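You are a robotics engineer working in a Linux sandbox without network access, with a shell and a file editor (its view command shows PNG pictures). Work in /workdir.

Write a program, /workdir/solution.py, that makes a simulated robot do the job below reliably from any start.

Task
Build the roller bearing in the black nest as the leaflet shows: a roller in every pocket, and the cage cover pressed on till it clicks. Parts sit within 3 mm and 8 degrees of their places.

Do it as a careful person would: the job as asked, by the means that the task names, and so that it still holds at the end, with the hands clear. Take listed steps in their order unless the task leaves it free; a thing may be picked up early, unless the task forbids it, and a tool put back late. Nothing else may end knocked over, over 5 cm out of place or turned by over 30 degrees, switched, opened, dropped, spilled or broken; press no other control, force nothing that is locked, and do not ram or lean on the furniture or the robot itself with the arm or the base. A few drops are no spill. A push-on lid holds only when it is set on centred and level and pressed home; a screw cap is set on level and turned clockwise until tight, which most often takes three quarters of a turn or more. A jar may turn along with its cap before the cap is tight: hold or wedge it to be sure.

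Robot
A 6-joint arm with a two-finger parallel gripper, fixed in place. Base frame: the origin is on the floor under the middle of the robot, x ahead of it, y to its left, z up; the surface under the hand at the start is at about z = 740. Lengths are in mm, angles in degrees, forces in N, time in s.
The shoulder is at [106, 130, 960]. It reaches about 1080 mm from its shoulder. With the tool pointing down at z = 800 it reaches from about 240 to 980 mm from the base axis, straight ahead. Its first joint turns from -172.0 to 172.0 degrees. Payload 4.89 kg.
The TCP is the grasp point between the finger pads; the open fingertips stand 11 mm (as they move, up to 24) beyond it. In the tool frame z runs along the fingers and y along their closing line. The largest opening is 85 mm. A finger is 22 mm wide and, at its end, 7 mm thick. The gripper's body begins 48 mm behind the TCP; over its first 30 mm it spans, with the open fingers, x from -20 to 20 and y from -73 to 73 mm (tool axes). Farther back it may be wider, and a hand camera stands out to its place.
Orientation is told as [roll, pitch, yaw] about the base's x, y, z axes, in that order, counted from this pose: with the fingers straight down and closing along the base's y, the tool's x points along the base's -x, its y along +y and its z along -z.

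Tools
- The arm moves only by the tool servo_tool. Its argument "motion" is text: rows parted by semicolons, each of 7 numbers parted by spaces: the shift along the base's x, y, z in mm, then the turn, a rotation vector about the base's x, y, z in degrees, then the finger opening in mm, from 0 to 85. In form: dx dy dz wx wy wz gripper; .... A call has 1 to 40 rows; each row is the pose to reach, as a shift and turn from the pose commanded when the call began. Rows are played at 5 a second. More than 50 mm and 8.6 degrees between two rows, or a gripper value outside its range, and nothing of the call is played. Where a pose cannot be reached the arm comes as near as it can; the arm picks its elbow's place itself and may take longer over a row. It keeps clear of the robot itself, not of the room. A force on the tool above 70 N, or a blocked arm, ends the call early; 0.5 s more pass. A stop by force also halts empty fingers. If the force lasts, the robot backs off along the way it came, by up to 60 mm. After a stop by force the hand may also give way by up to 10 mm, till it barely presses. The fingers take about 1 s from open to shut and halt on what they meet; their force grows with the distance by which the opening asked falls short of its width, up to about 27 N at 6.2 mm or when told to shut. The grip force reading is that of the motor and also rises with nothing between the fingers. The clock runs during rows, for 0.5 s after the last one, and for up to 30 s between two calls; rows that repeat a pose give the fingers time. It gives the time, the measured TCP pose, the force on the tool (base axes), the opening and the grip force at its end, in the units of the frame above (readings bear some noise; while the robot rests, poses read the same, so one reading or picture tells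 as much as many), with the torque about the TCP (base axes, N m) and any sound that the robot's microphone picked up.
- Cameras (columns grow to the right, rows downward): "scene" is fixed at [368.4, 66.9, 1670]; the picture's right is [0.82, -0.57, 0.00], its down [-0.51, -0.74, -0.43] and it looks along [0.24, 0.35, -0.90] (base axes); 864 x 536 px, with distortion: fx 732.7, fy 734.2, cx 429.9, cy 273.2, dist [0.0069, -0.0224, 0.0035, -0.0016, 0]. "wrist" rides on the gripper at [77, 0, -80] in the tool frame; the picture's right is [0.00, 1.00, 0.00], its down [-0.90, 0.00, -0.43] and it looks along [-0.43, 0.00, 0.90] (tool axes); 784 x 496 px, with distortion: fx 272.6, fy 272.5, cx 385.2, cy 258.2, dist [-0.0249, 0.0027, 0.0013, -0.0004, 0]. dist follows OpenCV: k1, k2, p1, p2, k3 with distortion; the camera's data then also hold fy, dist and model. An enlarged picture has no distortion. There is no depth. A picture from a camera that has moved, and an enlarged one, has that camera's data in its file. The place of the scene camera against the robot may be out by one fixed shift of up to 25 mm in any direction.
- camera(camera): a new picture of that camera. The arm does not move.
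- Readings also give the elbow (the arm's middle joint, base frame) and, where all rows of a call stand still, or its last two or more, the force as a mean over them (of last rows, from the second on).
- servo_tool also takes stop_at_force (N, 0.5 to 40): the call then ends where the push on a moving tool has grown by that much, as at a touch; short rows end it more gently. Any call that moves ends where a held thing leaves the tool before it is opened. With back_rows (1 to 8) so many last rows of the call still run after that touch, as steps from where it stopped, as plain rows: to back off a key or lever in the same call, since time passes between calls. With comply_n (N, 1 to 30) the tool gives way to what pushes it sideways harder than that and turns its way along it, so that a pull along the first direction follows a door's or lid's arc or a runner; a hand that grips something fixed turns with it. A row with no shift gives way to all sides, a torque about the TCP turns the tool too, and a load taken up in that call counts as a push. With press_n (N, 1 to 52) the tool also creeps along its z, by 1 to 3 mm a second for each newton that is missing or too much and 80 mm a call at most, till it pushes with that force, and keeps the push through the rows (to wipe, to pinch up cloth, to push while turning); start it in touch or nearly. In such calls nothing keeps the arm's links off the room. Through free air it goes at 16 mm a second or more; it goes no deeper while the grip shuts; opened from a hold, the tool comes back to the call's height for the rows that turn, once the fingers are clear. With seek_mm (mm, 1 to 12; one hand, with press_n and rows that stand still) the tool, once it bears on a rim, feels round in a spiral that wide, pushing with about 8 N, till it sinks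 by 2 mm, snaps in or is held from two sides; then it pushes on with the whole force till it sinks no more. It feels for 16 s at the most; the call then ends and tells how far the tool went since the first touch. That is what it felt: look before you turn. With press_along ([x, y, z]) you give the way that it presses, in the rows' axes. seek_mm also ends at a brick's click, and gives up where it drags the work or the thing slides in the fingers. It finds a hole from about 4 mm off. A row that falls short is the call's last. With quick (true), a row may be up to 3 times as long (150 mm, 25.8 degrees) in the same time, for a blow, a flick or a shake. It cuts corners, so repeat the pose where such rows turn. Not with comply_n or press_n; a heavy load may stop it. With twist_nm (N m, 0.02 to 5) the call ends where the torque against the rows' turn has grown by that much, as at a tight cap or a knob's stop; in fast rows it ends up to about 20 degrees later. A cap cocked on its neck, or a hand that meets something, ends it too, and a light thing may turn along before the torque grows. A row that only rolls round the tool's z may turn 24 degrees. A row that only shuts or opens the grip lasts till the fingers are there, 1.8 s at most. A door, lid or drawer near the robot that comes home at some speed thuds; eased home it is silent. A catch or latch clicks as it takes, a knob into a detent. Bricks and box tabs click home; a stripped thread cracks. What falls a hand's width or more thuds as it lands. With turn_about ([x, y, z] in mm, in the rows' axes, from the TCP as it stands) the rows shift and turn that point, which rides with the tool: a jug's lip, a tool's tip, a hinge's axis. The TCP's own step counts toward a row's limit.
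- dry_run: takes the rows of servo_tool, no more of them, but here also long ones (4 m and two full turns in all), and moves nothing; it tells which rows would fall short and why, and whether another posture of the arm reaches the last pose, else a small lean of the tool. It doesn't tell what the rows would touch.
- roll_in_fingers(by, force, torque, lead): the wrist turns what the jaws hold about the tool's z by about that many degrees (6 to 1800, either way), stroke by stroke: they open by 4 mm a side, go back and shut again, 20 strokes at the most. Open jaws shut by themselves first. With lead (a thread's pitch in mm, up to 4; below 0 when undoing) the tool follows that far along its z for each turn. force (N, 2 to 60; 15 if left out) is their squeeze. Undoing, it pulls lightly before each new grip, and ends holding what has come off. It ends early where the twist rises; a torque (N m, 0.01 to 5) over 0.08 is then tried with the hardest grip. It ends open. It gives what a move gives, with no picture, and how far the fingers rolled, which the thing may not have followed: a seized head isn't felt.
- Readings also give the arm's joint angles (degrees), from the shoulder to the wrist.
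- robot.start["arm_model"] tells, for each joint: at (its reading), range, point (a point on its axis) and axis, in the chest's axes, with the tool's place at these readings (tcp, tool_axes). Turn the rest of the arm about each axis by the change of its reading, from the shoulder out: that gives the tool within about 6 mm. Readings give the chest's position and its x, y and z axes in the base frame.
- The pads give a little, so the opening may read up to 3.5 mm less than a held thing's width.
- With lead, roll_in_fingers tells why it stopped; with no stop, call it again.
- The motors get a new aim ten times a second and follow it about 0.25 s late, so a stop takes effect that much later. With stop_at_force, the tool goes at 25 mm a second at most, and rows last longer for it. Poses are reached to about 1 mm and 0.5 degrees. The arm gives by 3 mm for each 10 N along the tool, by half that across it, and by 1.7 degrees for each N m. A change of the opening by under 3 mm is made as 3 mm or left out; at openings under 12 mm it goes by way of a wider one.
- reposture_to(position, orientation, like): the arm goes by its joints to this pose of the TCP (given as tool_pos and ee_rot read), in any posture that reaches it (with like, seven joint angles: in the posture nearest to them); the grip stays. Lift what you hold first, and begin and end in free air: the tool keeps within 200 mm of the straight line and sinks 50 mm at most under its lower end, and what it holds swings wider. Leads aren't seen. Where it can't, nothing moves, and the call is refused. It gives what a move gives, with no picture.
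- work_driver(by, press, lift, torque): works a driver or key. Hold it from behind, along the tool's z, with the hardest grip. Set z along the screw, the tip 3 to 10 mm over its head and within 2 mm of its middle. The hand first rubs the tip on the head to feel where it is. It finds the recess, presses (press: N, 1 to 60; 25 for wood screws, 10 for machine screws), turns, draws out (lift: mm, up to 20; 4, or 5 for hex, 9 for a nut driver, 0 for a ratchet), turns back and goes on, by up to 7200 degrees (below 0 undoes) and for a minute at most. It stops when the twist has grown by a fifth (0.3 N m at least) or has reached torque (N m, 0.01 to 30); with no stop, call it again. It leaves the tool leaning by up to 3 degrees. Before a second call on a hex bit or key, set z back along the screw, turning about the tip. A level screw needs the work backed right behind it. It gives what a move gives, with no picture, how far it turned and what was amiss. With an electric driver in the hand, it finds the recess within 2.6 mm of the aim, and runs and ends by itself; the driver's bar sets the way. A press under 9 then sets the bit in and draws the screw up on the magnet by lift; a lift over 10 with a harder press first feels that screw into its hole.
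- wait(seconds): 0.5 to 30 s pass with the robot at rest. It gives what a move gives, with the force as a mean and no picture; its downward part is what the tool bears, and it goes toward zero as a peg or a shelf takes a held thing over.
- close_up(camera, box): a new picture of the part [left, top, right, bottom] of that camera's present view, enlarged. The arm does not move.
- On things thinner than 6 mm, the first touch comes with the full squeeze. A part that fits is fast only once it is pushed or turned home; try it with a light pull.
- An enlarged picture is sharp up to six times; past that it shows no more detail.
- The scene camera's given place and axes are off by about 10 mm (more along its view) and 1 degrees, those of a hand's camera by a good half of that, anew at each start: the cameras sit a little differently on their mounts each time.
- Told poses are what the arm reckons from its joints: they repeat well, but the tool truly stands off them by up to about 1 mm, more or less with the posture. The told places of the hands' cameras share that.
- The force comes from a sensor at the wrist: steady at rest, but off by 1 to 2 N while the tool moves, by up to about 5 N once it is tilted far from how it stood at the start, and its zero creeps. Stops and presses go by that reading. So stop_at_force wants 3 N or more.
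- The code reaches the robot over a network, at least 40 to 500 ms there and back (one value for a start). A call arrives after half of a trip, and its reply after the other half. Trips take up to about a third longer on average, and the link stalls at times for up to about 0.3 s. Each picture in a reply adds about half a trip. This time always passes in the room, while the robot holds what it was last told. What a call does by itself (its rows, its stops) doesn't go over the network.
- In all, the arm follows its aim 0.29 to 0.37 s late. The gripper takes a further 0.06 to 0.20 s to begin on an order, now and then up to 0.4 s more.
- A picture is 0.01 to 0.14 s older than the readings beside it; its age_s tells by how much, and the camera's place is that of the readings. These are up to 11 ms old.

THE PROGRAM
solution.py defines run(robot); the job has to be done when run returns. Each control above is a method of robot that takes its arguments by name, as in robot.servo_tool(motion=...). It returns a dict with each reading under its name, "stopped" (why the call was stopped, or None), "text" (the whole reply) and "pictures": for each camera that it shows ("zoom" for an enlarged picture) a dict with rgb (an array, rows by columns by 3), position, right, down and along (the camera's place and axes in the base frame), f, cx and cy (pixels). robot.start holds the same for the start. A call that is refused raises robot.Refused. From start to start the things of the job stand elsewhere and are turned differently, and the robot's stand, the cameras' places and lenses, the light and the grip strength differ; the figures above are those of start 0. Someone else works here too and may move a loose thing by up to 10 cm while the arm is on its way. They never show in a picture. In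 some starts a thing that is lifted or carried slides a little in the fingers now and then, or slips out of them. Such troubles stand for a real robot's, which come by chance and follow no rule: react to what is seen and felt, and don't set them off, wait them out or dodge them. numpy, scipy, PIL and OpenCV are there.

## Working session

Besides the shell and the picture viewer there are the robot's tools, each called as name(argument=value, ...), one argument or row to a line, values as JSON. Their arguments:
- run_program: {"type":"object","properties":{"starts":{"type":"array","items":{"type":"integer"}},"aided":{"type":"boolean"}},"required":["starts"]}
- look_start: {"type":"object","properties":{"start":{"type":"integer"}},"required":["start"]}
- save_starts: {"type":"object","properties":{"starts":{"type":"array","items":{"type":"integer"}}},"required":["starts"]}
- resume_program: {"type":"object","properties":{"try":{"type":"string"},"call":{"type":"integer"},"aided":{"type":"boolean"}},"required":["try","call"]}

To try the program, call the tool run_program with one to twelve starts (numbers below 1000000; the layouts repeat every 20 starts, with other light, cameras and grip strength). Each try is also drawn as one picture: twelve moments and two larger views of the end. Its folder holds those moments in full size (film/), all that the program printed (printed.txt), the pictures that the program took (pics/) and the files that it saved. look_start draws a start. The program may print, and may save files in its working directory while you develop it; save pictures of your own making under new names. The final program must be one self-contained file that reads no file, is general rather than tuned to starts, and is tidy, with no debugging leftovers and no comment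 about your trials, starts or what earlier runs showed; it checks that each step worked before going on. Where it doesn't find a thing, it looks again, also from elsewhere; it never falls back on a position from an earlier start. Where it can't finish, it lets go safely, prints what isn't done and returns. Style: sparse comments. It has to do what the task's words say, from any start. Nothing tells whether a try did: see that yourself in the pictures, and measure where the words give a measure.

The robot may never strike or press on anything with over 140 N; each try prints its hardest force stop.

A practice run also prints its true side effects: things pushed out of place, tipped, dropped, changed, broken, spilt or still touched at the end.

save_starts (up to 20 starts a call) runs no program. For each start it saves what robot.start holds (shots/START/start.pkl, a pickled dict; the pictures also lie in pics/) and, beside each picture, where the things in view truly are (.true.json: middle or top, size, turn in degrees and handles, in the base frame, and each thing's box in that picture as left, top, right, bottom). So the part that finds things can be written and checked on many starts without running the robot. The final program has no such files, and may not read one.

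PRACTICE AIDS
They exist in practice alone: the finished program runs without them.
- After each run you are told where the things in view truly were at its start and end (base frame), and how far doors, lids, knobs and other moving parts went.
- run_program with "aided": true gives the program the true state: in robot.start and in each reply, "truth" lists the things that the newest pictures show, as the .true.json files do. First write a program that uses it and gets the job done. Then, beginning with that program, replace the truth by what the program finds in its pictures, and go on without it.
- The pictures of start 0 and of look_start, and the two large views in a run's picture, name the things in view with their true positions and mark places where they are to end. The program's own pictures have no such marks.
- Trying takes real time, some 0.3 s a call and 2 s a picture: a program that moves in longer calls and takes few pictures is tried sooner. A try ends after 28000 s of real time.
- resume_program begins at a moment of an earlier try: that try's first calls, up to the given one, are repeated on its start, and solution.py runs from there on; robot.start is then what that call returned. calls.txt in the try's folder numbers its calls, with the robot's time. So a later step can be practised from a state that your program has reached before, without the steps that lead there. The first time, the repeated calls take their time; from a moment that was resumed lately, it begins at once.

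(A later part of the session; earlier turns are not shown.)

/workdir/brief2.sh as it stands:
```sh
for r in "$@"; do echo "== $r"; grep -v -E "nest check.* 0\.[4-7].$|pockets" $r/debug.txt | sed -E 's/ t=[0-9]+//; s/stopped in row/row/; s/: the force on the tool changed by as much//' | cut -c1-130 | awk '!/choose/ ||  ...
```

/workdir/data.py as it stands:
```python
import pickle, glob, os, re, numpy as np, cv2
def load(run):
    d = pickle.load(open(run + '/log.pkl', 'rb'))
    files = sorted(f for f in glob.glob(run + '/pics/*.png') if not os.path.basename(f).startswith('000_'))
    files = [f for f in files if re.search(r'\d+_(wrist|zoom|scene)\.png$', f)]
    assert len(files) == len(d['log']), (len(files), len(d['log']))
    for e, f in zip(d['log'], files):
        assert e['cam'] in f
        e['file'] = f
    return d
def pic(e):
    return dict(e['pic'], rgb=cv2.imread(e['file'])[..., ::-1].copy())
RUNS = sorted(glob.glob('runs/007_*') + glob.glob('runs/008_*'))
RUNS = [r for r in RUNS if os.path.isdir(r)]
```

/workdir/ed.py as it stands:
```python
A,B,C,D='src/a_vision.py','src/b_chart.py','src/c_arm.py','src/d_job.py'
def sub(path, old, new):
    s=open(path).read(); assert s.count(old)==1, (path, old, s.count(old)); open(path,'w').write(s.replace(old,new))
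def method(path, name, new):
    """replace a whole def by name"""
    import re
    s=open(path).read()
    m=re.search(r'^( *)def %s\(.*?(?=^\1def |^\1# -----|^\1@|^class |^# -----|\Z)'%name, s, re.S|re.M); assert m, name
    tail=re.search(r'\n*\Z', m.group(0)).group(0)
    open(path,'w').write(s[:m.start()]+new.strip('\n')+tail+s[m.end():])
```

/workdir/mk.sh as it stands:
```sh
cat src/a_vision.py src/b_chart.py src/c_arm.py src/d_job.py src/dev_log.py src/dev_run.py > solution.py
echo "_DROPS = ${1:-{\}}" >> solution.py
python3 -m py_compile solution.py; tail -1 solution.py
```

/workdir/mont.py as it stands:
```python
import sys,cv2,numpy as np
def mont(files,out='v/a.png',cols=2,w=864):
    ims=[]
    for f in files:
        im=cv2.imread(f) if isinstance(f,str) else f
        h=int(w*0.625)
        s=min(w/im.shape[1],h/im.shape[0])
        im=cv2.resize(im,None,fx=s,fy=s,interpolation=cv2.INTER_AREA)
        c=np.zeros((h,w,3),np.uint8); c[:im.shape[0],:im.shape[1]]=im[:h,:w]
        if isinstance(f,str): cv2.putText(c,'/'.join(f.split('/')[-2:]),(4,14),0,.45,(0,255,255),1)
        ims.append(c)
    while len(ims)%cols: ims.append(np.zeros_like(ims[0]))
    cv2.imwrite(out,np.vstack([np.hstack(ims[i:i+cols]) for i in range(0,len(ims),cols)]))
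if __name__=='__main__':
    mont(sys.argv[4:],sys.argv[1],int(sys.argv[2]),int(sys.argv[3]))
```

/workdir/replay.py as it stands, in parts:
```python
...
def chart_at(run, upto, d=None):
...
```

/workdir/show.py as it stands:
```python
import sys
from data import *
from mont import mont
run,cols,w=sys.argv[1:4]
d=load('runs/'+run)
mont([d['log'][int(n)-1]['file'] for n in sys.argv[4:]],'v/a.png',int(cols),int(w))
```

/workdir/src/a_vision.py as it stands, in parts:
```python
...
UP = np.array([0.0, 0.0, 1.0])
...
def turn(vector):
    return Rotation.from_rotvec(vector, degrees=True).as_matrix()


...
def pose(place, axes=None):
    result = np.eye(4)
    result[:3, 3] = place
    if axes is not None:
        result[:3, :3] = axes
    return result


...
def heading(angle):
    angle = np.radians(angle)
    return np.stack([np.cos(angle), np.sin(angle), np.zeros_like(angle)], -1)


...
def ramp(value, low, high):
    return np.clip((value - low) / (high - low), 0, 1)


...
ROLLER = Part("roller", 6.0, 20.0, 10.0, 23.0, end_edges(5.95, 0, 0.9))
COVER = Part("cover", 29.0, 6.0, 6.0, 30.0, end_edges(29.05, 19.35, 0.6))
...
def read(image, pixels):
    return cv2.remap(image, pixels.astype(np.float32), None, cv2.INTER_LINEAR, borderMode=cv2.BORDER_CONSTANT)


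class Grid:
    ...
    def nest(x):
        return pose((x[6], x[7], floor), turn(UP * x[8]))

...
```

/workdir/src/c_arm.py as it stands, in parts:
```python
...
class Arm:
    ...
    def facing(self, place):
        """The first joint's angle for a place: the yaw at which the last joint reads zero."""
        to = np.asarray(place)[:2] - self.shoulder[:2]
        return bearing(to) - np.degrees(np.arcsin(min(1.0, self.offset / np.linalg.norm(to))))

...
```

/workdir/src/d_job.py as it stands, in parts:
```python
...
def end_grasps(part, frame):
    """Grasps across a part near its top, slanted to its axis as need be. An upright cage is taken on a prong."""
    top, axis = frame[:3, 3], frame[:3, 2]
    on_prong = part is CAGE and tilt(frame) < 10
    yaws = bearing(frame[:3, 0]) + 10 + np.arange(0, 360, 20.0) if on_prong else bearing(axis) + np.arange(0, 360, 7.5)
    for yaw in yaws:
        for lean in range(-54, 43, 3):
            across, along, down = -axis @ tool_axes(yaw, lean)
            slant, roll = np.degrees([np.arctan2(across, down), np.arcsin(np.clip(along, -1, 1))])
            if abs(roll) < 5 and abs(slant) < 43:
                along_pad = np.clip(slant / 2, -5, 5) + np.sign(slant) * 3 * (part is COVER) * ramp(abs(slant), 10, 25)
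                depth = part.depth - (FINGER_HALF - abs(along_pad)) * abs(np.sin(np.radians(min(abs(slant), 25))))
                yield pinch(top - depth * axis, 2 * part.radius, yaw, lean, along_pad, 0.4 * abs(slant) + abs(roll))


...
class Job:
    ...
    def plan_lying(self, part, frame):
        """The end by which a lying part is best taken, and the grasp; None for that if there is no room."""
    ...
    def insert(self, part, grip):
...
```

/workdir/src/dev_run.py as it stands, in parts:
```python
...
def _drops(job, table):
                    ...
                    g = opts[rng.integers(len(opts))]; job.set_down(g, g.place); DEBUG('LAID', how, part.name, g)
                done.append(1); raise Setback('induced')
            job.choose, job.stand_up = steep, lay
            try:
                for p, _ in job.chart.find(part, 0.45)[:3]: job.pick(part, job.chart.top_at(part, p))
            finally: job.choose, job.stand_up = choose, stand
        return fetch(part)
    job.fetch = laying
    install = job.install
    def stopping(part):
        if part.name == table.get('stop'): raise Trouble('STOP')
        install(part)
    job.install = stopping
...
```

```bash
cd /workdir && grep -E "LAID|NO LAY" runs/015_start*/debug.txt | cut -c5-110 | head -30; grep -n -A14 -m1 "lying" runs/015_start4/debug.txt | sed -E 's/ t=[0-9]+//' | cut -c1-130; grep -n -A10 -m1 "lying" runs/015_start14/debug.txt | sed -E 's/ t=[0-9]+//' | cut -c1-130
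```

```text
/015_start10/debug.txt:48/p19 t=88 LAID far outer ring ([791.9 704.0 768.2] 36.30 39.00 0)
/015_start10/debug.txt:104/p38 t=199 LAID far cage ([695.3 802.6 775.3] 44.11 39.00 0)
/015_start10/debug.txt:168/p61 t=306 LAID far inner ring ([772.1 728.3 778.8] 38.08 39.00 0)
/015_start10/debug.txt:234/p84 t=416 LAID far roller ([658.8 823.8 774.7] 46.42 39.00 0)
/015_start10/debug.txt:253/p90 t=454 LAID side roller ([458.6 570.6 757.8] -74.28 -51.00 0)
/015_start10/debug.txt:272/p96 t=492 LAID side roller ([432.4 435.4 757.8] 93.74 -51.00 0)
/015_start10/debug.txt:292/p102 t=533 LAID side roller ([411.0 525.5 757.8] 44.00 -51.00 0)
/015_start14/debug.txt:40/p18 t=73 NO LAY
/015_start14/debug.txt:77/p31 t=139 NO LAY
/015_start14/debug.txt:121/p48 t=211 NO LAY
/015_start14/debug.txt:157/p61 t=270 NO LAY
/015_start14/debug.txt:184/p68 t=323 LAID side roller ([409.9 394.1 757.8] 130.96 -51.00 0)
/015_start14/debug.txt:215/p79 t=381 LAID side roller ([348.9 410.5 757.8] -57.78 -51.00 0)
/015_start4/debug.txt:49/p19 t=90 LAID far outer ring ([827.1 671.4 768.2] 33.65 39.00 0)
/015_start4/debug.txt:129/p48 t=244 LAID far cage ([758.5 741.2 775.3] 39.15 39.00 0)
/015_start4/debug.txt:186/p70 t=341 NO LAY
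/015_start4/debug.txt:233/p84 t=427 LAID far roller ([827.2 668.9 774.7] 33.53 39.00 0)
/015_start4/debug.txt:258/p93 t=473 LAID side roller ([423.1 597.3 757.8] 125.65 -51.00 0)
/015_start4/debug.txt:277/p99 t=512 LAID side roller ([456.0 175.3 757.8] 102.49 -51.00 0)
/015_start4/debug.txt:296/p105 t=551 LAID side roller ([370.6 336.9 757.8] -26.91 -51.00 0)
203:373/p137 lying [341.8 350.6 746.0] 90.00 153.31 0.37
204-373/p137 choose [350.8 346.1 746.0] None
205-373/p137 choose [350.8 346.1 746.0] None
206-373/p137 choose [350.8 346.1 746.0] ([350.8 346.1 765.6] -26.69 0 1.78)
207-373/p137 choose [350.8 346.1 746.0] ([350.8 346.1 765.4] 63.31 0 6.92)
208-377/p137 gap 12.10
209-378/p137 spot (350.28 346.45 740.00) 92.82 1.81
210-381/p137 set down [0.0 0.0 0.0]
211-385/p138 candidate roller [350.3 343.4] 0.99
212-385/p138 choose [350.3 343.4 760.0] ([350.3 343.4 774.1] 30.00 0 0.07)
213-388/p140 standing roller [344.3 341.9 760.0] [-0.4 -1.2 0.0] 0.19
214-388/p140 lying [347.7 356.8 746.0] 90.00 97.20 0.35
215-388/p140 choose [349.0 346.9 746.0] None
216-388/p140 choose [349.0 346.9 746.0] None
217-388/p140 choose [349.0 346.9 746.0] ([349.0 346.9 765.6] 97.20 0 1.93)
194:310/p118 lying [331.7 437.7 746.0] 90.00 122.13 0.47
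195-310/p118 choose [337.1 429.2 746.0] None
196-310/p118 choose [337.1 429.2 746.0] None
197-310/p118 choose [337.1 429.2 746.0] ([337.1 429.2 765.6] 122.13 0 2.41)
198-310/p118 choose [337.1 429.2 746.0] ([337.1 429.2 765.4] 32.13 0 6.29)
199-314/p118 gap 11.60
200-315/p118 spot (331.39 435.66 740.00) 72.96 1.07
201-318/p118 set down [0.0 0.0 0.0]
202-322/p119 candidate roller [416.9 374.2] 1.00
203-322/p119 choose [416.9 374.2 760.0] ([416.9 374.2 774.1] 97.50 0 1.98)
204-325/p121 standing roller [424.4 371.2 760.0] [0.2 -1.9 0.0] 0.15
```

```bash
cd /workdir && cat > e4.py <<'E'
from ed import *
sub(D, '''                along_pad = np.clip(slant / 2, -5, 5) + np.sign(slant) * 3 * (part is COVER) * ramp(abs(slant), 10, 25)
''', '''                # The grip lies near the fingertips' lower corner, which keeps them off the ground.
                along_pad = np.clip((lean if part is ROLLER else slant) / 2, -5, 5)
                along_pad += np.sign(slant) * 3 * (part is COVER) * ramp(abs(slant), 10, 25)
''')
E
python3 e4.py; cat > t19.py <<'E'
import sys,time,pickle,types
exec(open('replay.py').read().split("if __name__")[0]); exec(open('src/c_arm.py').read()); exec(open('src/d_job.py').read())
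def DEBUG(*a): pass
r='runs/014_start1'; d=load(r); log=d['log']
first=next(i for i,e in enumerate(log) if abs(e['tool_pos'][2]-940)<6)
d,ch=chart_at(r,first+6,d)
job=Job(types.SimpleNamespace(start=pickle.load(open(f'shots/1/start.pkl','rb')))); job.chart=ch; job.nest=d['nest']
for p in ((400,330),(523,186),(620,20),(740,150),(720,680)):
  out=[]
  for yaw in range(0,180,30):
    f=pose((*p,746),turn(UP*yaw)@turn([0,90,0]))@pose(UP*10)
    e,g=job.plan_lying(ROLLER,f)
    out.append(None if g is None else '%.0f/%.0f/%.0f'%(g.yaw-job.arm.facing(g.place),g.lean,g.cost))
  print(p,out)
grip=np.linalg.inv(g.tool)@e if g else None
E
python3 t19.py; grep -B2 -A8 -m1 "lying" runs/010_start1/debug.txt | cut -c1-130
```

```text
(400, 330) [None, None, None, '-116/-54/18', '-85/-54/17', '120/-54/18']
(523, 186) [None, None, None, None, '112/-54/21', '142/-54/19']
(620, 20) [None, '-137/-54/19', '-106/-54/18', '-76/-54/17', '-47/-54/16', '-18/-54/15']
(740, 150) [None, None, None, None, None, None]
(720, 680) ['142/-48/21', None, None, '-127/-48/25', None, None]
222/p92 t=440 choose [520.5 182.4 760.0] ([520.5 182.4 774.1] -22.50 0 0.85)
225/p94 t=446 standing roller [519.0 186.9 760.0] [13.0 -5.5 -19.2] 0.21
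225/p94 t=446 lying [513.8 190.0 746.0] 157.04 0.28
225/p94 t=446 choose [519.0 186.9 760.0] ([519.0 186.9 774.1] -15.00 0 4.29)
228/p96 t=452 standing roller [517.5 186.9 760.0] [14.6 -5.0 -19.2] 0.21
228/p96 t=452 lying [513.5 189.3 746.0] 153.28 0.29
228/p96 t=452 choose [522.4 184.8 746.0] ([506.7 192.8 764.6] 153.00 -52.00 4.53)
231/p97 t=465 again [-0.1 0.4 0.0] 0.37
233/p97 t=473 gap 12.00
234/p97 t=476 spot (449.96 210.94 740.00) -19.19 2.09
238/p97 t=492 set down [0.0 0.0 0.0]
```

```bash
cd /workdir && sh mk.sh "{'lay': {'roller': ['side', 'side', 'side', 'side'], 'cover': ['far']}}"
```

```text
_DROPS = {'lay': {'roller': ['side', 'side', 'side', 'side'], 'cover': ['far']}}
```

run_program(
  starts=[1,10,18],
  aided=true,
)

```text
start 1: the program ran to its end; ended at 1076 s after 475 calls; force stops 0; side effects: none; picture: runs/016_start1/film.png
truly, at the start (base frame, mm): outer ring middle [574.0, 720.0, 753.0], turned -175.0 degrees; inner ring middle [651.0, 476.0, 753.0], turned 83.0 degrees; brass cage middle [524.0, 559.0, 752.0], turned -68.0 degrees; steel roller middle [435.0, 443.0, 750.0], turned 88.0 degrees; steel roller middle [523.0, 186.0, 746.0], turned 66.0 degrees; steel roller middle [706.0, 262.0, 750.0], turned -60.0 degrees; steel roller middle [552.0, 109.0, 757.0], turned 157.0 degrees; steel roller middle [450.0, 341.0, 750.0], turned -70.0 degrees; steel roller middle [727.0, 329.0, 750.0], turned -53.0 degrees; steel roller middle [543.0, 447.0, 750.0], turned -142.0 degrees; steel roller middle [587.0, 268.0, 750.0], turned 55.0 degrees; steel roller middle [674.0, 325.0, 750.0], turned 5.0 degrees; brass cage cover middle [662.0, 581.0, 760.0], turned -76.0 degrees
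truly, at the end (base frame, mm): outer ring middle [587.0, 360.0, 773.0], turned 162.0 degrees; inner ring middle [587.0, 360.0, 773.0], turned 74.0 degrees; brass cage middle [587.0, 360.0, 772.0], turned -90.0 degrees; steel roller middle [603.0, 341.0, 773.0], turned 30.0 degrees; steel roller middle [566.0, 371.0, 773.0], turned 2.0 degrees; steel roller middle [571.0, 341.0, 773.0], turned -27.0 degrees; steel roller middle [587.0, 335.0, 773.0], turned -141.0 degrees; steel roller middle [563.0, 355.0, 773.0], turned -70.0 degrees; steel roller middle [611.0, 356.0, 773.0], turned -36.0 degrees; steel roller middle [579.0, 383.0, 773.0], turned 167.0 degrees; steel roller middle [595.0, 383.0, 773.0], turned 32.0 degrees; steel roller middle [608.0, 372.0, 773.0], turned 86.0 degrees; brass cage cover middle [587.0, 360.0, 787.0], turned -100.0 degrees; bearing nest middle [587.0, 360.0, 761.0], turned -90.0 degrees; leaflet middle [857.0, 360.0, 873.0], turned -91.0 degrees; ring pedestal middle [662.0, 581.0, 750.0], turned -76.0 degrees
finished 475 []

start 10: the program ran to its end; ended at 912 s after 546 calls; force stops 0; side effects: none; picture: runs/016_start10/film.png
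truly, at the start (base frame, mm): outer ring middle [600.0, 544.0, 753.0], turned 115.0 degrees; inner ring middle [475.0, 404.0, 753.0], turned -127.0 degrees; brass cage middle [486.0, 741.0, 752.0], turned 12.0 degrees; steel roller middle [683.0, 579.0, 750.0], turned 152.0 degrees; steel roller middle [687.0, 544.0, 750.0], turned -88.0 degrees; steel roller middle [663.0, 312.0, 750.0], turned 60.0 degrees; steel roller middle [518.0, 512.0, 750.0], turned 49.0 degrees; steel roller middle [686.0, 468.0, 750.0], turned 130.0 degrees; steel roller middle [434.0, 303.0, 750.0], turned 20.0 degrees; steel roller middle [623.0, 304.0, 750.0], turned 5.0 degrees; steel roller middle [698.0, 114.0, 750.0], turned -21.0 degrees; steel roller middle [535.0, 200.0, 750.0], turned 124.0 degrees; brass cage cover middle [632.0, 655.0, 760.0], turned -110.0 degrees; roller holder middle [607.0, 220.0, 747.0], turned -90.0 degrees; oil can middle [917.0, 41.0, 833.0], turned -82.0 degrees
truly, at the end (base frame, mm): outer ring middle [587.0, 410.0, 773.0], turned 105.0 degrees; inner ring middle [587.0, 410.0, 773.0], turned -134.0 degrees; brass cage middle [587.0, 410.0, 772.0], turned -10.0 degrees; steel roller middle [595.0, 433.0, 773.0], turned 145.0 degrees; steel roller middle [563.0, 406.0, 773.0], turned 159.0 degrees; steel roller middle [566.0, 422.0, 773.0], turned 82.0 degrees; steel roller middle [579.0, 433.0, 773.0], turned 35.0 degrees; steel roller middle [608.0, 422.0, 773.0], turned 131.0 degrees; steel roller middle [571.0, 391.0, 773.0], turned 17.0 degrees; steel roller middle [611.0, 406.0, 773.0], turned -33.0 degrees; steel roller middle [603.0, 392.0, 773.0], turned 9.0 degrees; steel roller middle [587.0, 386.0, 773.0], turned 150.0 degrees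; brass cage cover middle [587.0, 410.0, 787.0], turned -162.0 degrees; bearing nest middle [587.0, 410.0, 761.0], turned -90.0 degrees; leaflet middle [872.0, 418.0, 873.0], turned -90.0 degrees; ring pedestal middle [632.0, 655.0, 750.0], turned -110.0 degrees
finished 546 []

start 18: the program ran to its end; ended at 846 s after 470 calls; force stops 0; side effects: none; picture: runs/016_start18/film.png
truly, at the start (base frame, mm): outer ring middle [454.0, 418.0, 753.0], turned 41.0 degrees; inner ring middle [556.0, 468.0, 753.0], turned -130.0 degrees; brass cage middle [756.0, 420.0, 752.0], turned 148.0 degrees; steel roller middle [440.0, 271.0, 750.0], turned -164.0 degrees; steel roller middle [680.0, 259.0, 750.0], turned -112.0 degrees; steel roller middle [519.0, 193.0, 750.0], turned 66.0 degrees; steel roller middle [697.0, 530.0, 750.0], turned -130.0 degrees; steel roller middle [799.0, 207.0, 750.0], turned -18.0 degrees; steel roller middle [721.0, 283.0, 750.0], turned -84.0 degrees; steel roller middle [492.0, 331.0, 750.0], turned 52.0 degrees; steel roller middle [798.0, 155.0, 750.0], turned -77.0 degrees; steel roller middle [544.0, 312.0, 750.0], turned -11.0 degrees; brass cage cover middle [625.0, 601.0, 760.0], turned -75.0 degrees
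truly, at the end (base frame, mm): outer ring middle [637.0, 360.0, 773.0], turned 31.0 degrees; inner ring middle [637.0, 360.0, 773.0], turned -141.0 degrees; brass cage middle [637.0, 359.0, 772.0], turned 150.0 degrees; steel roller middle [615.0, 372.0, 773.0], turned 123.0 degrees; steel roller middle [628.0, 383.0, 773.0], turned -124.0 degrees; steel roller middle [621.0, 341.0, 773.0], turned 72.0 degrees; steel roller middle [646.0, 383.0, 773.0], turned -147.0 degrees; steel roller middle [652.0, 341.0, 773.0], turned -12.0 degrees; steel roller middle [662.0, 355.0, 773.0], turned -108.0 degrees; steel roller middle [659.0, 372.0, 773.0], turned 55.0 degrees; steel roller middle [637.0, 335.0, 773.0], turned -58.0 degrees; steel roller middle [613.0, 355.0, 773.0], turned -10.0 degrees; brass cage cover middle [637.0, 359.0, 787.0], turned -162.0 degrees; bearing nest middle [637.0, 360.0, 761.0], turned -90.0 degrees; leaflet middle [931.0, 360.0, 873.0], turned -90.0 degrees; roller holder middle [657.0, 170.0, 747.0], turned -90.0 degrees
finished 470 []
```

```bash
cd /workdir; for r in runs/016_start1 runs/016_start10 runs/016_start18; do echo == $r; grep -E "LAID|NO LAY|lying|set down|SETBACK|touched|bend|insert.*True|state.*\(|choose.*None" $r/debug.txt | grep -v induced | sed -E 's/ t=[0-9]+//' | cut -c1-100 | head -32; done
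```

```text
== runs/016_start1
99/p39 set down [1.4 0.2 6.2]
103/p40 LAID side roller ([517.7 568.3 757.8] 118.64 -51.00 0)
118/p45 set down [0.6 -0.2 5.9]
122/p46 LAID side roller ([387.7 297.0 757.8] 62.40 -51.00 0)
137/p51 set down [0.7 0.5 6.1]
141/p52 LAID side roller ([340.0 418.1 757.8] -76.77 -51.00 0)
156/p57 set down [0.7 -0.1 5.8]
160/p58 LAID side roller ([437.1 192.1 757.8] 27.33 -51.00 0)
218/p83 lying [379.8 285.5 746.0] 90.00 65.66 0.29
218/p83 choose [375.6 276.4 746.0] None
228/p84 set down [0.0 0.0 0.0]
235/p87 lying [513.6 190.1 746.0] 90.00 157.20 0.29
241/p88 SETBACK the part slipped out [505.5 193.3 819.7]
265/p99 lying [524.2 557.1 746.0] 90.00 118.85 0.36
275/p100 set down [0.0 0.0 0.0]
300/p110 lying [426.9 185.3 746.0] 90.00 26.20 0.42
300/p110 choose [418.0 180.9 746.0] None
310/p111 set down [0.0 0.0 0.0]
317/p114 lying [497.5 203.0 746.0] 90.00 144.72 0.40
327/p115 set down [0.0 0.0 0.0]
387/p139 lying [331.4 449.3 746.0] 90.00 102.78 0.38
397/p140 set down [0.0 0.0 0.0]
430/p151 set down [0.0 0.0 0.0]
434/p152 LAID far cover ([681.6 800.1 761.8] 44.56 39.00 0)
== runs/016_start10
106/p43 set down [0.1 -0.2 6.9]
110/p44 LAID side roller ([395.4 516.9 757.8] 63.65 -51.00 0)
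126/p49 set down [-0.0 -0.7 6.5]
130/p50 LAID side roller ([448.6 222.4 757.8] 69.51 -51.00 0)
145/p55 set down [-0.2 -0.7 7.0]
149/p56 LAID side roller ([483.4 633.7 757.8] 124.28 -51.00 0)
164/p61 set down [0.1 -0.1 6.5]
168/p62 LAID side roller ([325.2 543.1 757.8] -66.80 -51.00 0)
183/p69 insert roller [608.6 423.3 812.4] True 7.54
189/p71 insert roller [608.9 423.3 812.4] True 6.35
195/p73 insert roller [610.7 424.2 812.4] True 8.82
244/p93 lying [390.2 507.9 746.0] 90.00 64.01 0.31
244/p93 choose [385.8 499.0 746.0] None
254/p94 set down [0.0 0.0 0.0]
296/p111 lying [443.4 212.3 746.0] 90.00 68.77 0.30
306/p112 set down [0.0 0.0 0.0]
319/p116 SETBACK the part slipped out [551.5 365.0 833.1]
326/p120 lying [312.3 571.6 746.0] 90.00 114.42 0.38
336/p121 set down [0.0 0.0 0.0]
379/p138 lying [488.9 625.5 746.0] 90.00 125.27 0.38
388/p139 SETBACK the part slipped out [471.1 618.8 804.8]
426/p156 lying [517.4 322.8 746.0] 90.00 25.69 0.40
426/p156 choose [508.4 318.5 746.0] None
434/p156 set down [-0.3 -1.0 -0.2]
441/p159 lying [455.4 305.5 746.0] 90.00 81.44 0.30
451/p160 set down [0.0 0.0 0.0]
484/p171 set down [0.0 0.0 0.0]
488/p172 LAID far cover ([761.4 760.4 761.8] 39.86 39.00 0)
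516/p183 set down [0.0 0.0 0.0]
== runs/016_start18
97/p39 set down [0.7 0.7 6.1]
101/p40 LAID side roller ([452.1 163.3 757.8] -14.60 -51.00 0)
116/p45 set down [1.0 0.5 6.2]
120/p46 LAID side roller ([439.9 409.3 757.8] 33.25 -51.00 0)
135/p51 set down [0.4 0.5 6.4]
139/p52 LAID side roller ([509.9 489.5 757.8] 55.04 -51.00 0)
154/p57 set down [0.6 0.4 6.4]
158/p58 LAID side roller ([525.9 75.4 757.8] -64.65 -51.00 0)
217/p83 lying [428.9 406.8 746.0] 90.00 33.58 0.38
217/p83 choose [420.6 401.3 746.0] None
227/p84 set down [0.0 0.0 0.0]
234/p87 lying [501.6 482.6 746.0] 90.00 58.07 0.40
234/p87 choose [496.3 474.1 746.0] None
245/p88 set down [0.0 0.0 0.0]
324/p119 lying [512.8 104.0 746.0] 90.00 113.48 0.37
334/p120 set down [0.0 0.0 0.0]
341/p123 lying [422.1 170.9 746.0] 90.00 164.95 0.31
341/p123 choose [431.8 168.3 746.0] None
351/p124 set down [0.0 0.0 0.0]
385/p137 insert roller [658.6 371.6 812.3] True 7.48
407/p144 set down [0.0 0.0 0.0]
411/p145 LAID far cover ([784.8 723.8 761.8] 37.44 39.00 0)
439/p156 set down [0.0 0.0 0.0]
```

```bash
cd /workdir && awk -F'[/ ]' '1' runs/016_start10/debug.txt | grep -n -E "^(17[5-9]|18[0-9]|19[0-9]|20[0-6])/|\[(18|19|20)[0-9]\]" | sed -E 's/ t=[0-9]+//; s/stopped in row/row/; s/: the force on the tool changed by as much//' | cut -c1-150; python3 - <<'E'
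from data import *
d=load('runs/016_start10')
for i in (67,68,70,72,74):
    e=d['log'][i]
    print(i+1,e['n'],e['tool_pos'],e['ee_rot'],[(x['centre'],x['tilt']) for x in e['truth'] if x['name']=='steel roller' and x['centre'][2]>790])
E
python3 show.py 016_start10 3 500 69 71 73
```

```text
100:176/p67 again [0.1 -0.1 0.0] 0.56
101:178/p67 gap 11.70
102:181/p68 nest check [-0.4 -0.2 0.0] -0.14 0.68
103:182/p69 in hand roller [0.3 0.1 -0.5] 0.49 [0.8 0.0 -1.2] [0.5 -0.6 0.0] 0.49
104:   [183] row 11  [608.7, 422.5, 819.9] [-0.7, -0.9, 0.2] heard=None
105:183/p69 insert roller [608.6 423.3 812.4] True 7.54
106:186/p70 nest check [0.1 -0.2 0.0] 0.23 0.66
107:187/p71 in hand roller [0.3 -0.1 -0.5] 0.51 [0.7 -0.1 -1.0] [0.2 -0.3 0.0] 0.51
108:   [189] row 10  [608.1, 423.0, 818.7] [-0.5, -0.4, -0.1] heard=None
109:189/p71 insert roller [608.9 423.3 812.4] True 6.35
110:192/p72 nest check [0.3 0.2 0.0] -1.16 0.66
111:193/p73 in hand roller [0.1 0.0 -0.2] 0.49 [0.2 0.1 -0.3] [0.1 -0.5 0.0] 0.50
112:   [195] row 10  [610.7, 424.0, 821.2] [-0.5, 0.2, 1.0] heard=None
113:195/p73 insert roller [610.7 424.2 812.4] True 8.82
114:198/p74 nest check [0.1 -0.1 0.0] 1.04 0.66
115:199/p75 in hand roller [-0.1 0.1 0.2] 0.51 [-0.5 0.1 0.7] [-0.2 -0.0 -0.0] 0.51
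116:201/p75 insert roller [608.0 422.7 812.4] False 0.00
117:205/p76 nest check [0.1 0.4 0.0] 0.18 0.70
118:206/p77 pockets 1 [-0.5 0.2 24.0] 9.94 0.66/0.0 0.17/0.9 0.18/1.0 0.16/1.0 0.20/1.0 0.17/0.8 0.17/0.9 0.18/0.8 0.22/0.8
119:206/p77 state roller 8 False
120:206/p77 candidate roller [519.6 513.1] 0.99
121:206/p77 choose [519.6 513.1 760.0] ([519.6 513.1 774.1] 37.50 0 0.02)
68 181 [608.6, 422.5, 833.0] [-0.4, 0.0, 26.6] [([609.0, 422.0, 809.0], 1)]
69 182 [608.6, 422.5, 833.0] [-0.4, 0.0, 26.6] [([609.0, 422.0, 809.0], 1)]
71 187 [608.4, 423.6, 831.9] [-0.3, 0.5, 26.1] [([609.0, 423.0, 808.0], 1)]
73 193 [609.2, 423.2, 832.7] [-0.3, 0.5, 26.1] [([609.0, 423.0, 809.0], 1)]
75 199 [609.8, 422.7, 831.4] [0.3, 0.3, 26.7] [([610.0, 423.0, 807.0], 0)]
```

View /workdir/v/a.png

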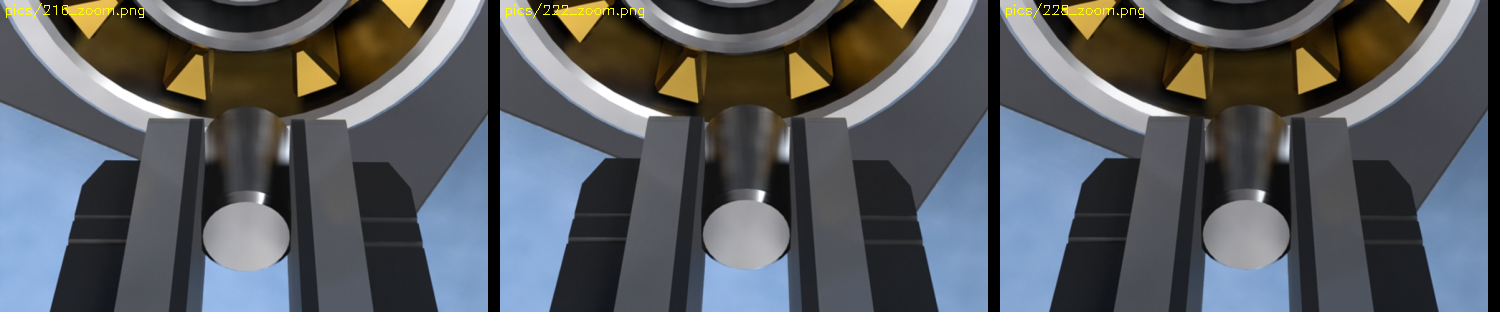

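```bash
cd /workdir && python3 - <<'E'
s=open('src/dev_run.py').read()
s=s.replace('''    install = job.install
''','''    insert = job.insert; fakes = list(table.get('nest', []))
    def faking(part, grip):
        if part.name in fakes and (part is not ROLLER or job.missing[ROLLER] <= 6):
            fakes.remove(part.name); shift = rng.uniform(8, 95) * heading(rng.uniform(90, 270) + job.ahead)
            job.nest = job.chart.nest = pose(job.centre + shift, turn(UP * rng.uniform(-20, 20)) @ job.nest[:3, :3]); DEBUG('FAKE NEST', shift)
        insert(part, grip)
    job.insert = faking
    install = job.install
''',1)
open('src/dev_run.py','w').write(s)
E
sh mk.sh "{'nest': ['outer ring', 'cage', 'inner ring', 'roller', 'cover']}"
```

```text
_DROPS = {'nest': ['outer ring', 'cage', 'inner ring', 'roller', 'cover']}
```

run_program(
  starts=[17,11],
  aided=true,
)

```text
start 17: the program ran to its end; ended at 512 s after 346 calls; force stops 0; side effects: none; picture: runs/017_start17/film.png
truly, at the start (base frame, mm): outer ring middle [608.0, 84.0, 753.0], turned 152.0 degrees; inner ring middle [618.0, -86.0, 753.0], turned -46.0 degrees; brass cage middle [582.0, -182.0, 752.0], turned 58.0 degrees; steel roller middle [787.0, -26.0, 750.0], turned -31.0 degrees; steel roller middle [900.0, -455.0, 750.0], turned 100.0 degrees; steel roller middle [559.0, -373.0, 750.0], turned 144.0 degrees; steel roller middle [555.0, -273.0, 750.0], turned 168.0 degrees; steel roller middle [658.0, -435.0, 750.0], turned 115.0 degrees; steel roller middle [647.0, -225.0, 750.0], turned -117.0 degrees; steel roller middle [737.0, -236.0, 750.0], turned 3.0 degrees; steel roller middle [591.0, -428.0, 750.0], turned -7.0 degrees; steel roller middle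 [847.0, -195.0, 750.0], turned 176.0 degrees; brass cage cover middle [753.0, 179.0, 760.0], turned -59.0 degrees; ring pedestal middle [753.0, 179.0, 750.0], turned -59.0 degrees
truly, at the end (base frame, mm): outer ring middle [737.0, -140.0, 773.0], turned 137.0 degrees; inner ring middle [737.0, -140.0, 773.0], turned -48.0 degrees; brass cage middle [737.0, -141.0, 772.0], turned 70.0 degrees; steel roller middle [753.0, -159.0, 773.0], turned -36.0 degrees; steel roller middle [745.0, -117.0, 773.0], turned 120.0 degrees; steel roller middle [716.0, -128.0, 773.0], turned 163.0 degrees; steel roller middle [713.0, -145.0, 773.0], turned -168.0 degrees; steel roller middle [759.0, -128.0, 773.0], turned 145.0 degrees; steel roller middle [722.0, -159.0, 773.0], turned -100.0 degrees; steel roller middle [737.0, -165.0, 773.0], turned 28.0 degrees; steel roller middle [728.0, -117.0, 773.0], turned 27.0 degrees; steel roller middle [761.0, -145.0, 773.0], turned 169.0 degrees; brass cage cover middle [737.0, -141.0, 787.0], turned -90.0 degrees; bearing nest middle [737.0, -140.0, 761.0], turned -90.0 degrees; leaflet middle [1013.0, -93.0, 873.0], turned -92.0 degrees; roller holder middle [757.0, -330.0, 747.0], turned -90.0 degrees
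finished 346 []

start 11: the program ran to its end; ended at 649 s after 362 calls; force stops 0; side effects: none; picture: runs/017_start11/film.png
truly, at the start (base frame, mm): outer ring middle [469.0, 277.0, 753.0], turned 180.0 degrees; inner ring middle [675.0, 572.0, 753.0], turned -129.0 degrees; brass cage middle [406.0, 463.0, 752.0], turned 91.0 degrees; steel roller middle [709.0, 239.0, 750.0], turned -81.0 degrees; steel roller middle [715.0, 136.0, 750.0], turned 166.0 degrees; steel roller middle [675.0, 238.0, 750.0], turned 21.0 degrees; steel roller middle [722.0, 360.0, 750.0], turned 112.0 degrees; steel roller middle [688.0, 276.0, 750.0], turned 118.0 degrees; steel roller middle [460.0, 60.0, 750.0], turned -46.0 degrees; steel roller middle [761.0, 32.0, 750.0], turned -150.0 degrees; steel roller middle [428.0, 180.0, 750.0], turned 168.0 degrees; steel roller middle [720.0, 99.0, 750.0], turned 168.0 degrees; brass cage cover middle [604.0, 464.0, 760.0], turned -87.0 degrees; bearing nest middle [587.0, 260.0, 761.0], turned -90.0 degrees; ring pedestal middle [604.0, 464.0, 750.0], turned -87.0 degrees
truly, at the end (base frame, mm): outer ring middle [587.0, 260.0, 773.0], turned 177.0 degrees; inner ring middle [587.0, 260.0, 773.0], turned -152.0 degrees; brass cage middle [588.0, 260.0, 772.0], turned 71.0 degrees; steel roller middle [604.0, 242.0, 773.0], turned -77.0 degrees; steel roller middle [588.0, 235.0, 773.0], turned -149.0 degrees; steel roller middle [611.0, 257.0, 773.0], turned 11.0 degrees; steel roller middle [595.0, 283.0, 773.0], turned 116.0 degrees; steel roller middle [608.0, 273.0, 773.0], turned 123.0 degrees; steel roller middle [566.0, 273.0, 773.0], turned -17.0 degrees; steel roller middle [579.0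, 283.0, 773.0], turned -129.0 degrees; steel roller middle [563.0, 256.0, 773.0], turned 178.0 degrees; steel roller middle [572.0, 240.0, 773.0], turned 169.0 degrees; brass cage cover middle [588.0, 260.0, 787.0], turned -111.0 degrees; bearing nest middle [587.0, 260.0, 761.0], turned -90.0 degrees; leaflet middle [881.0, 260.0, 873.0], turned -90.0 degrees; ring pedestal middle [604.0, 464.0, 750.0], turned -87.0 degrees
finished 362 []
```

```bash
cd /workdir && sh mk.sh
```

```text
_DROPS = {}
```

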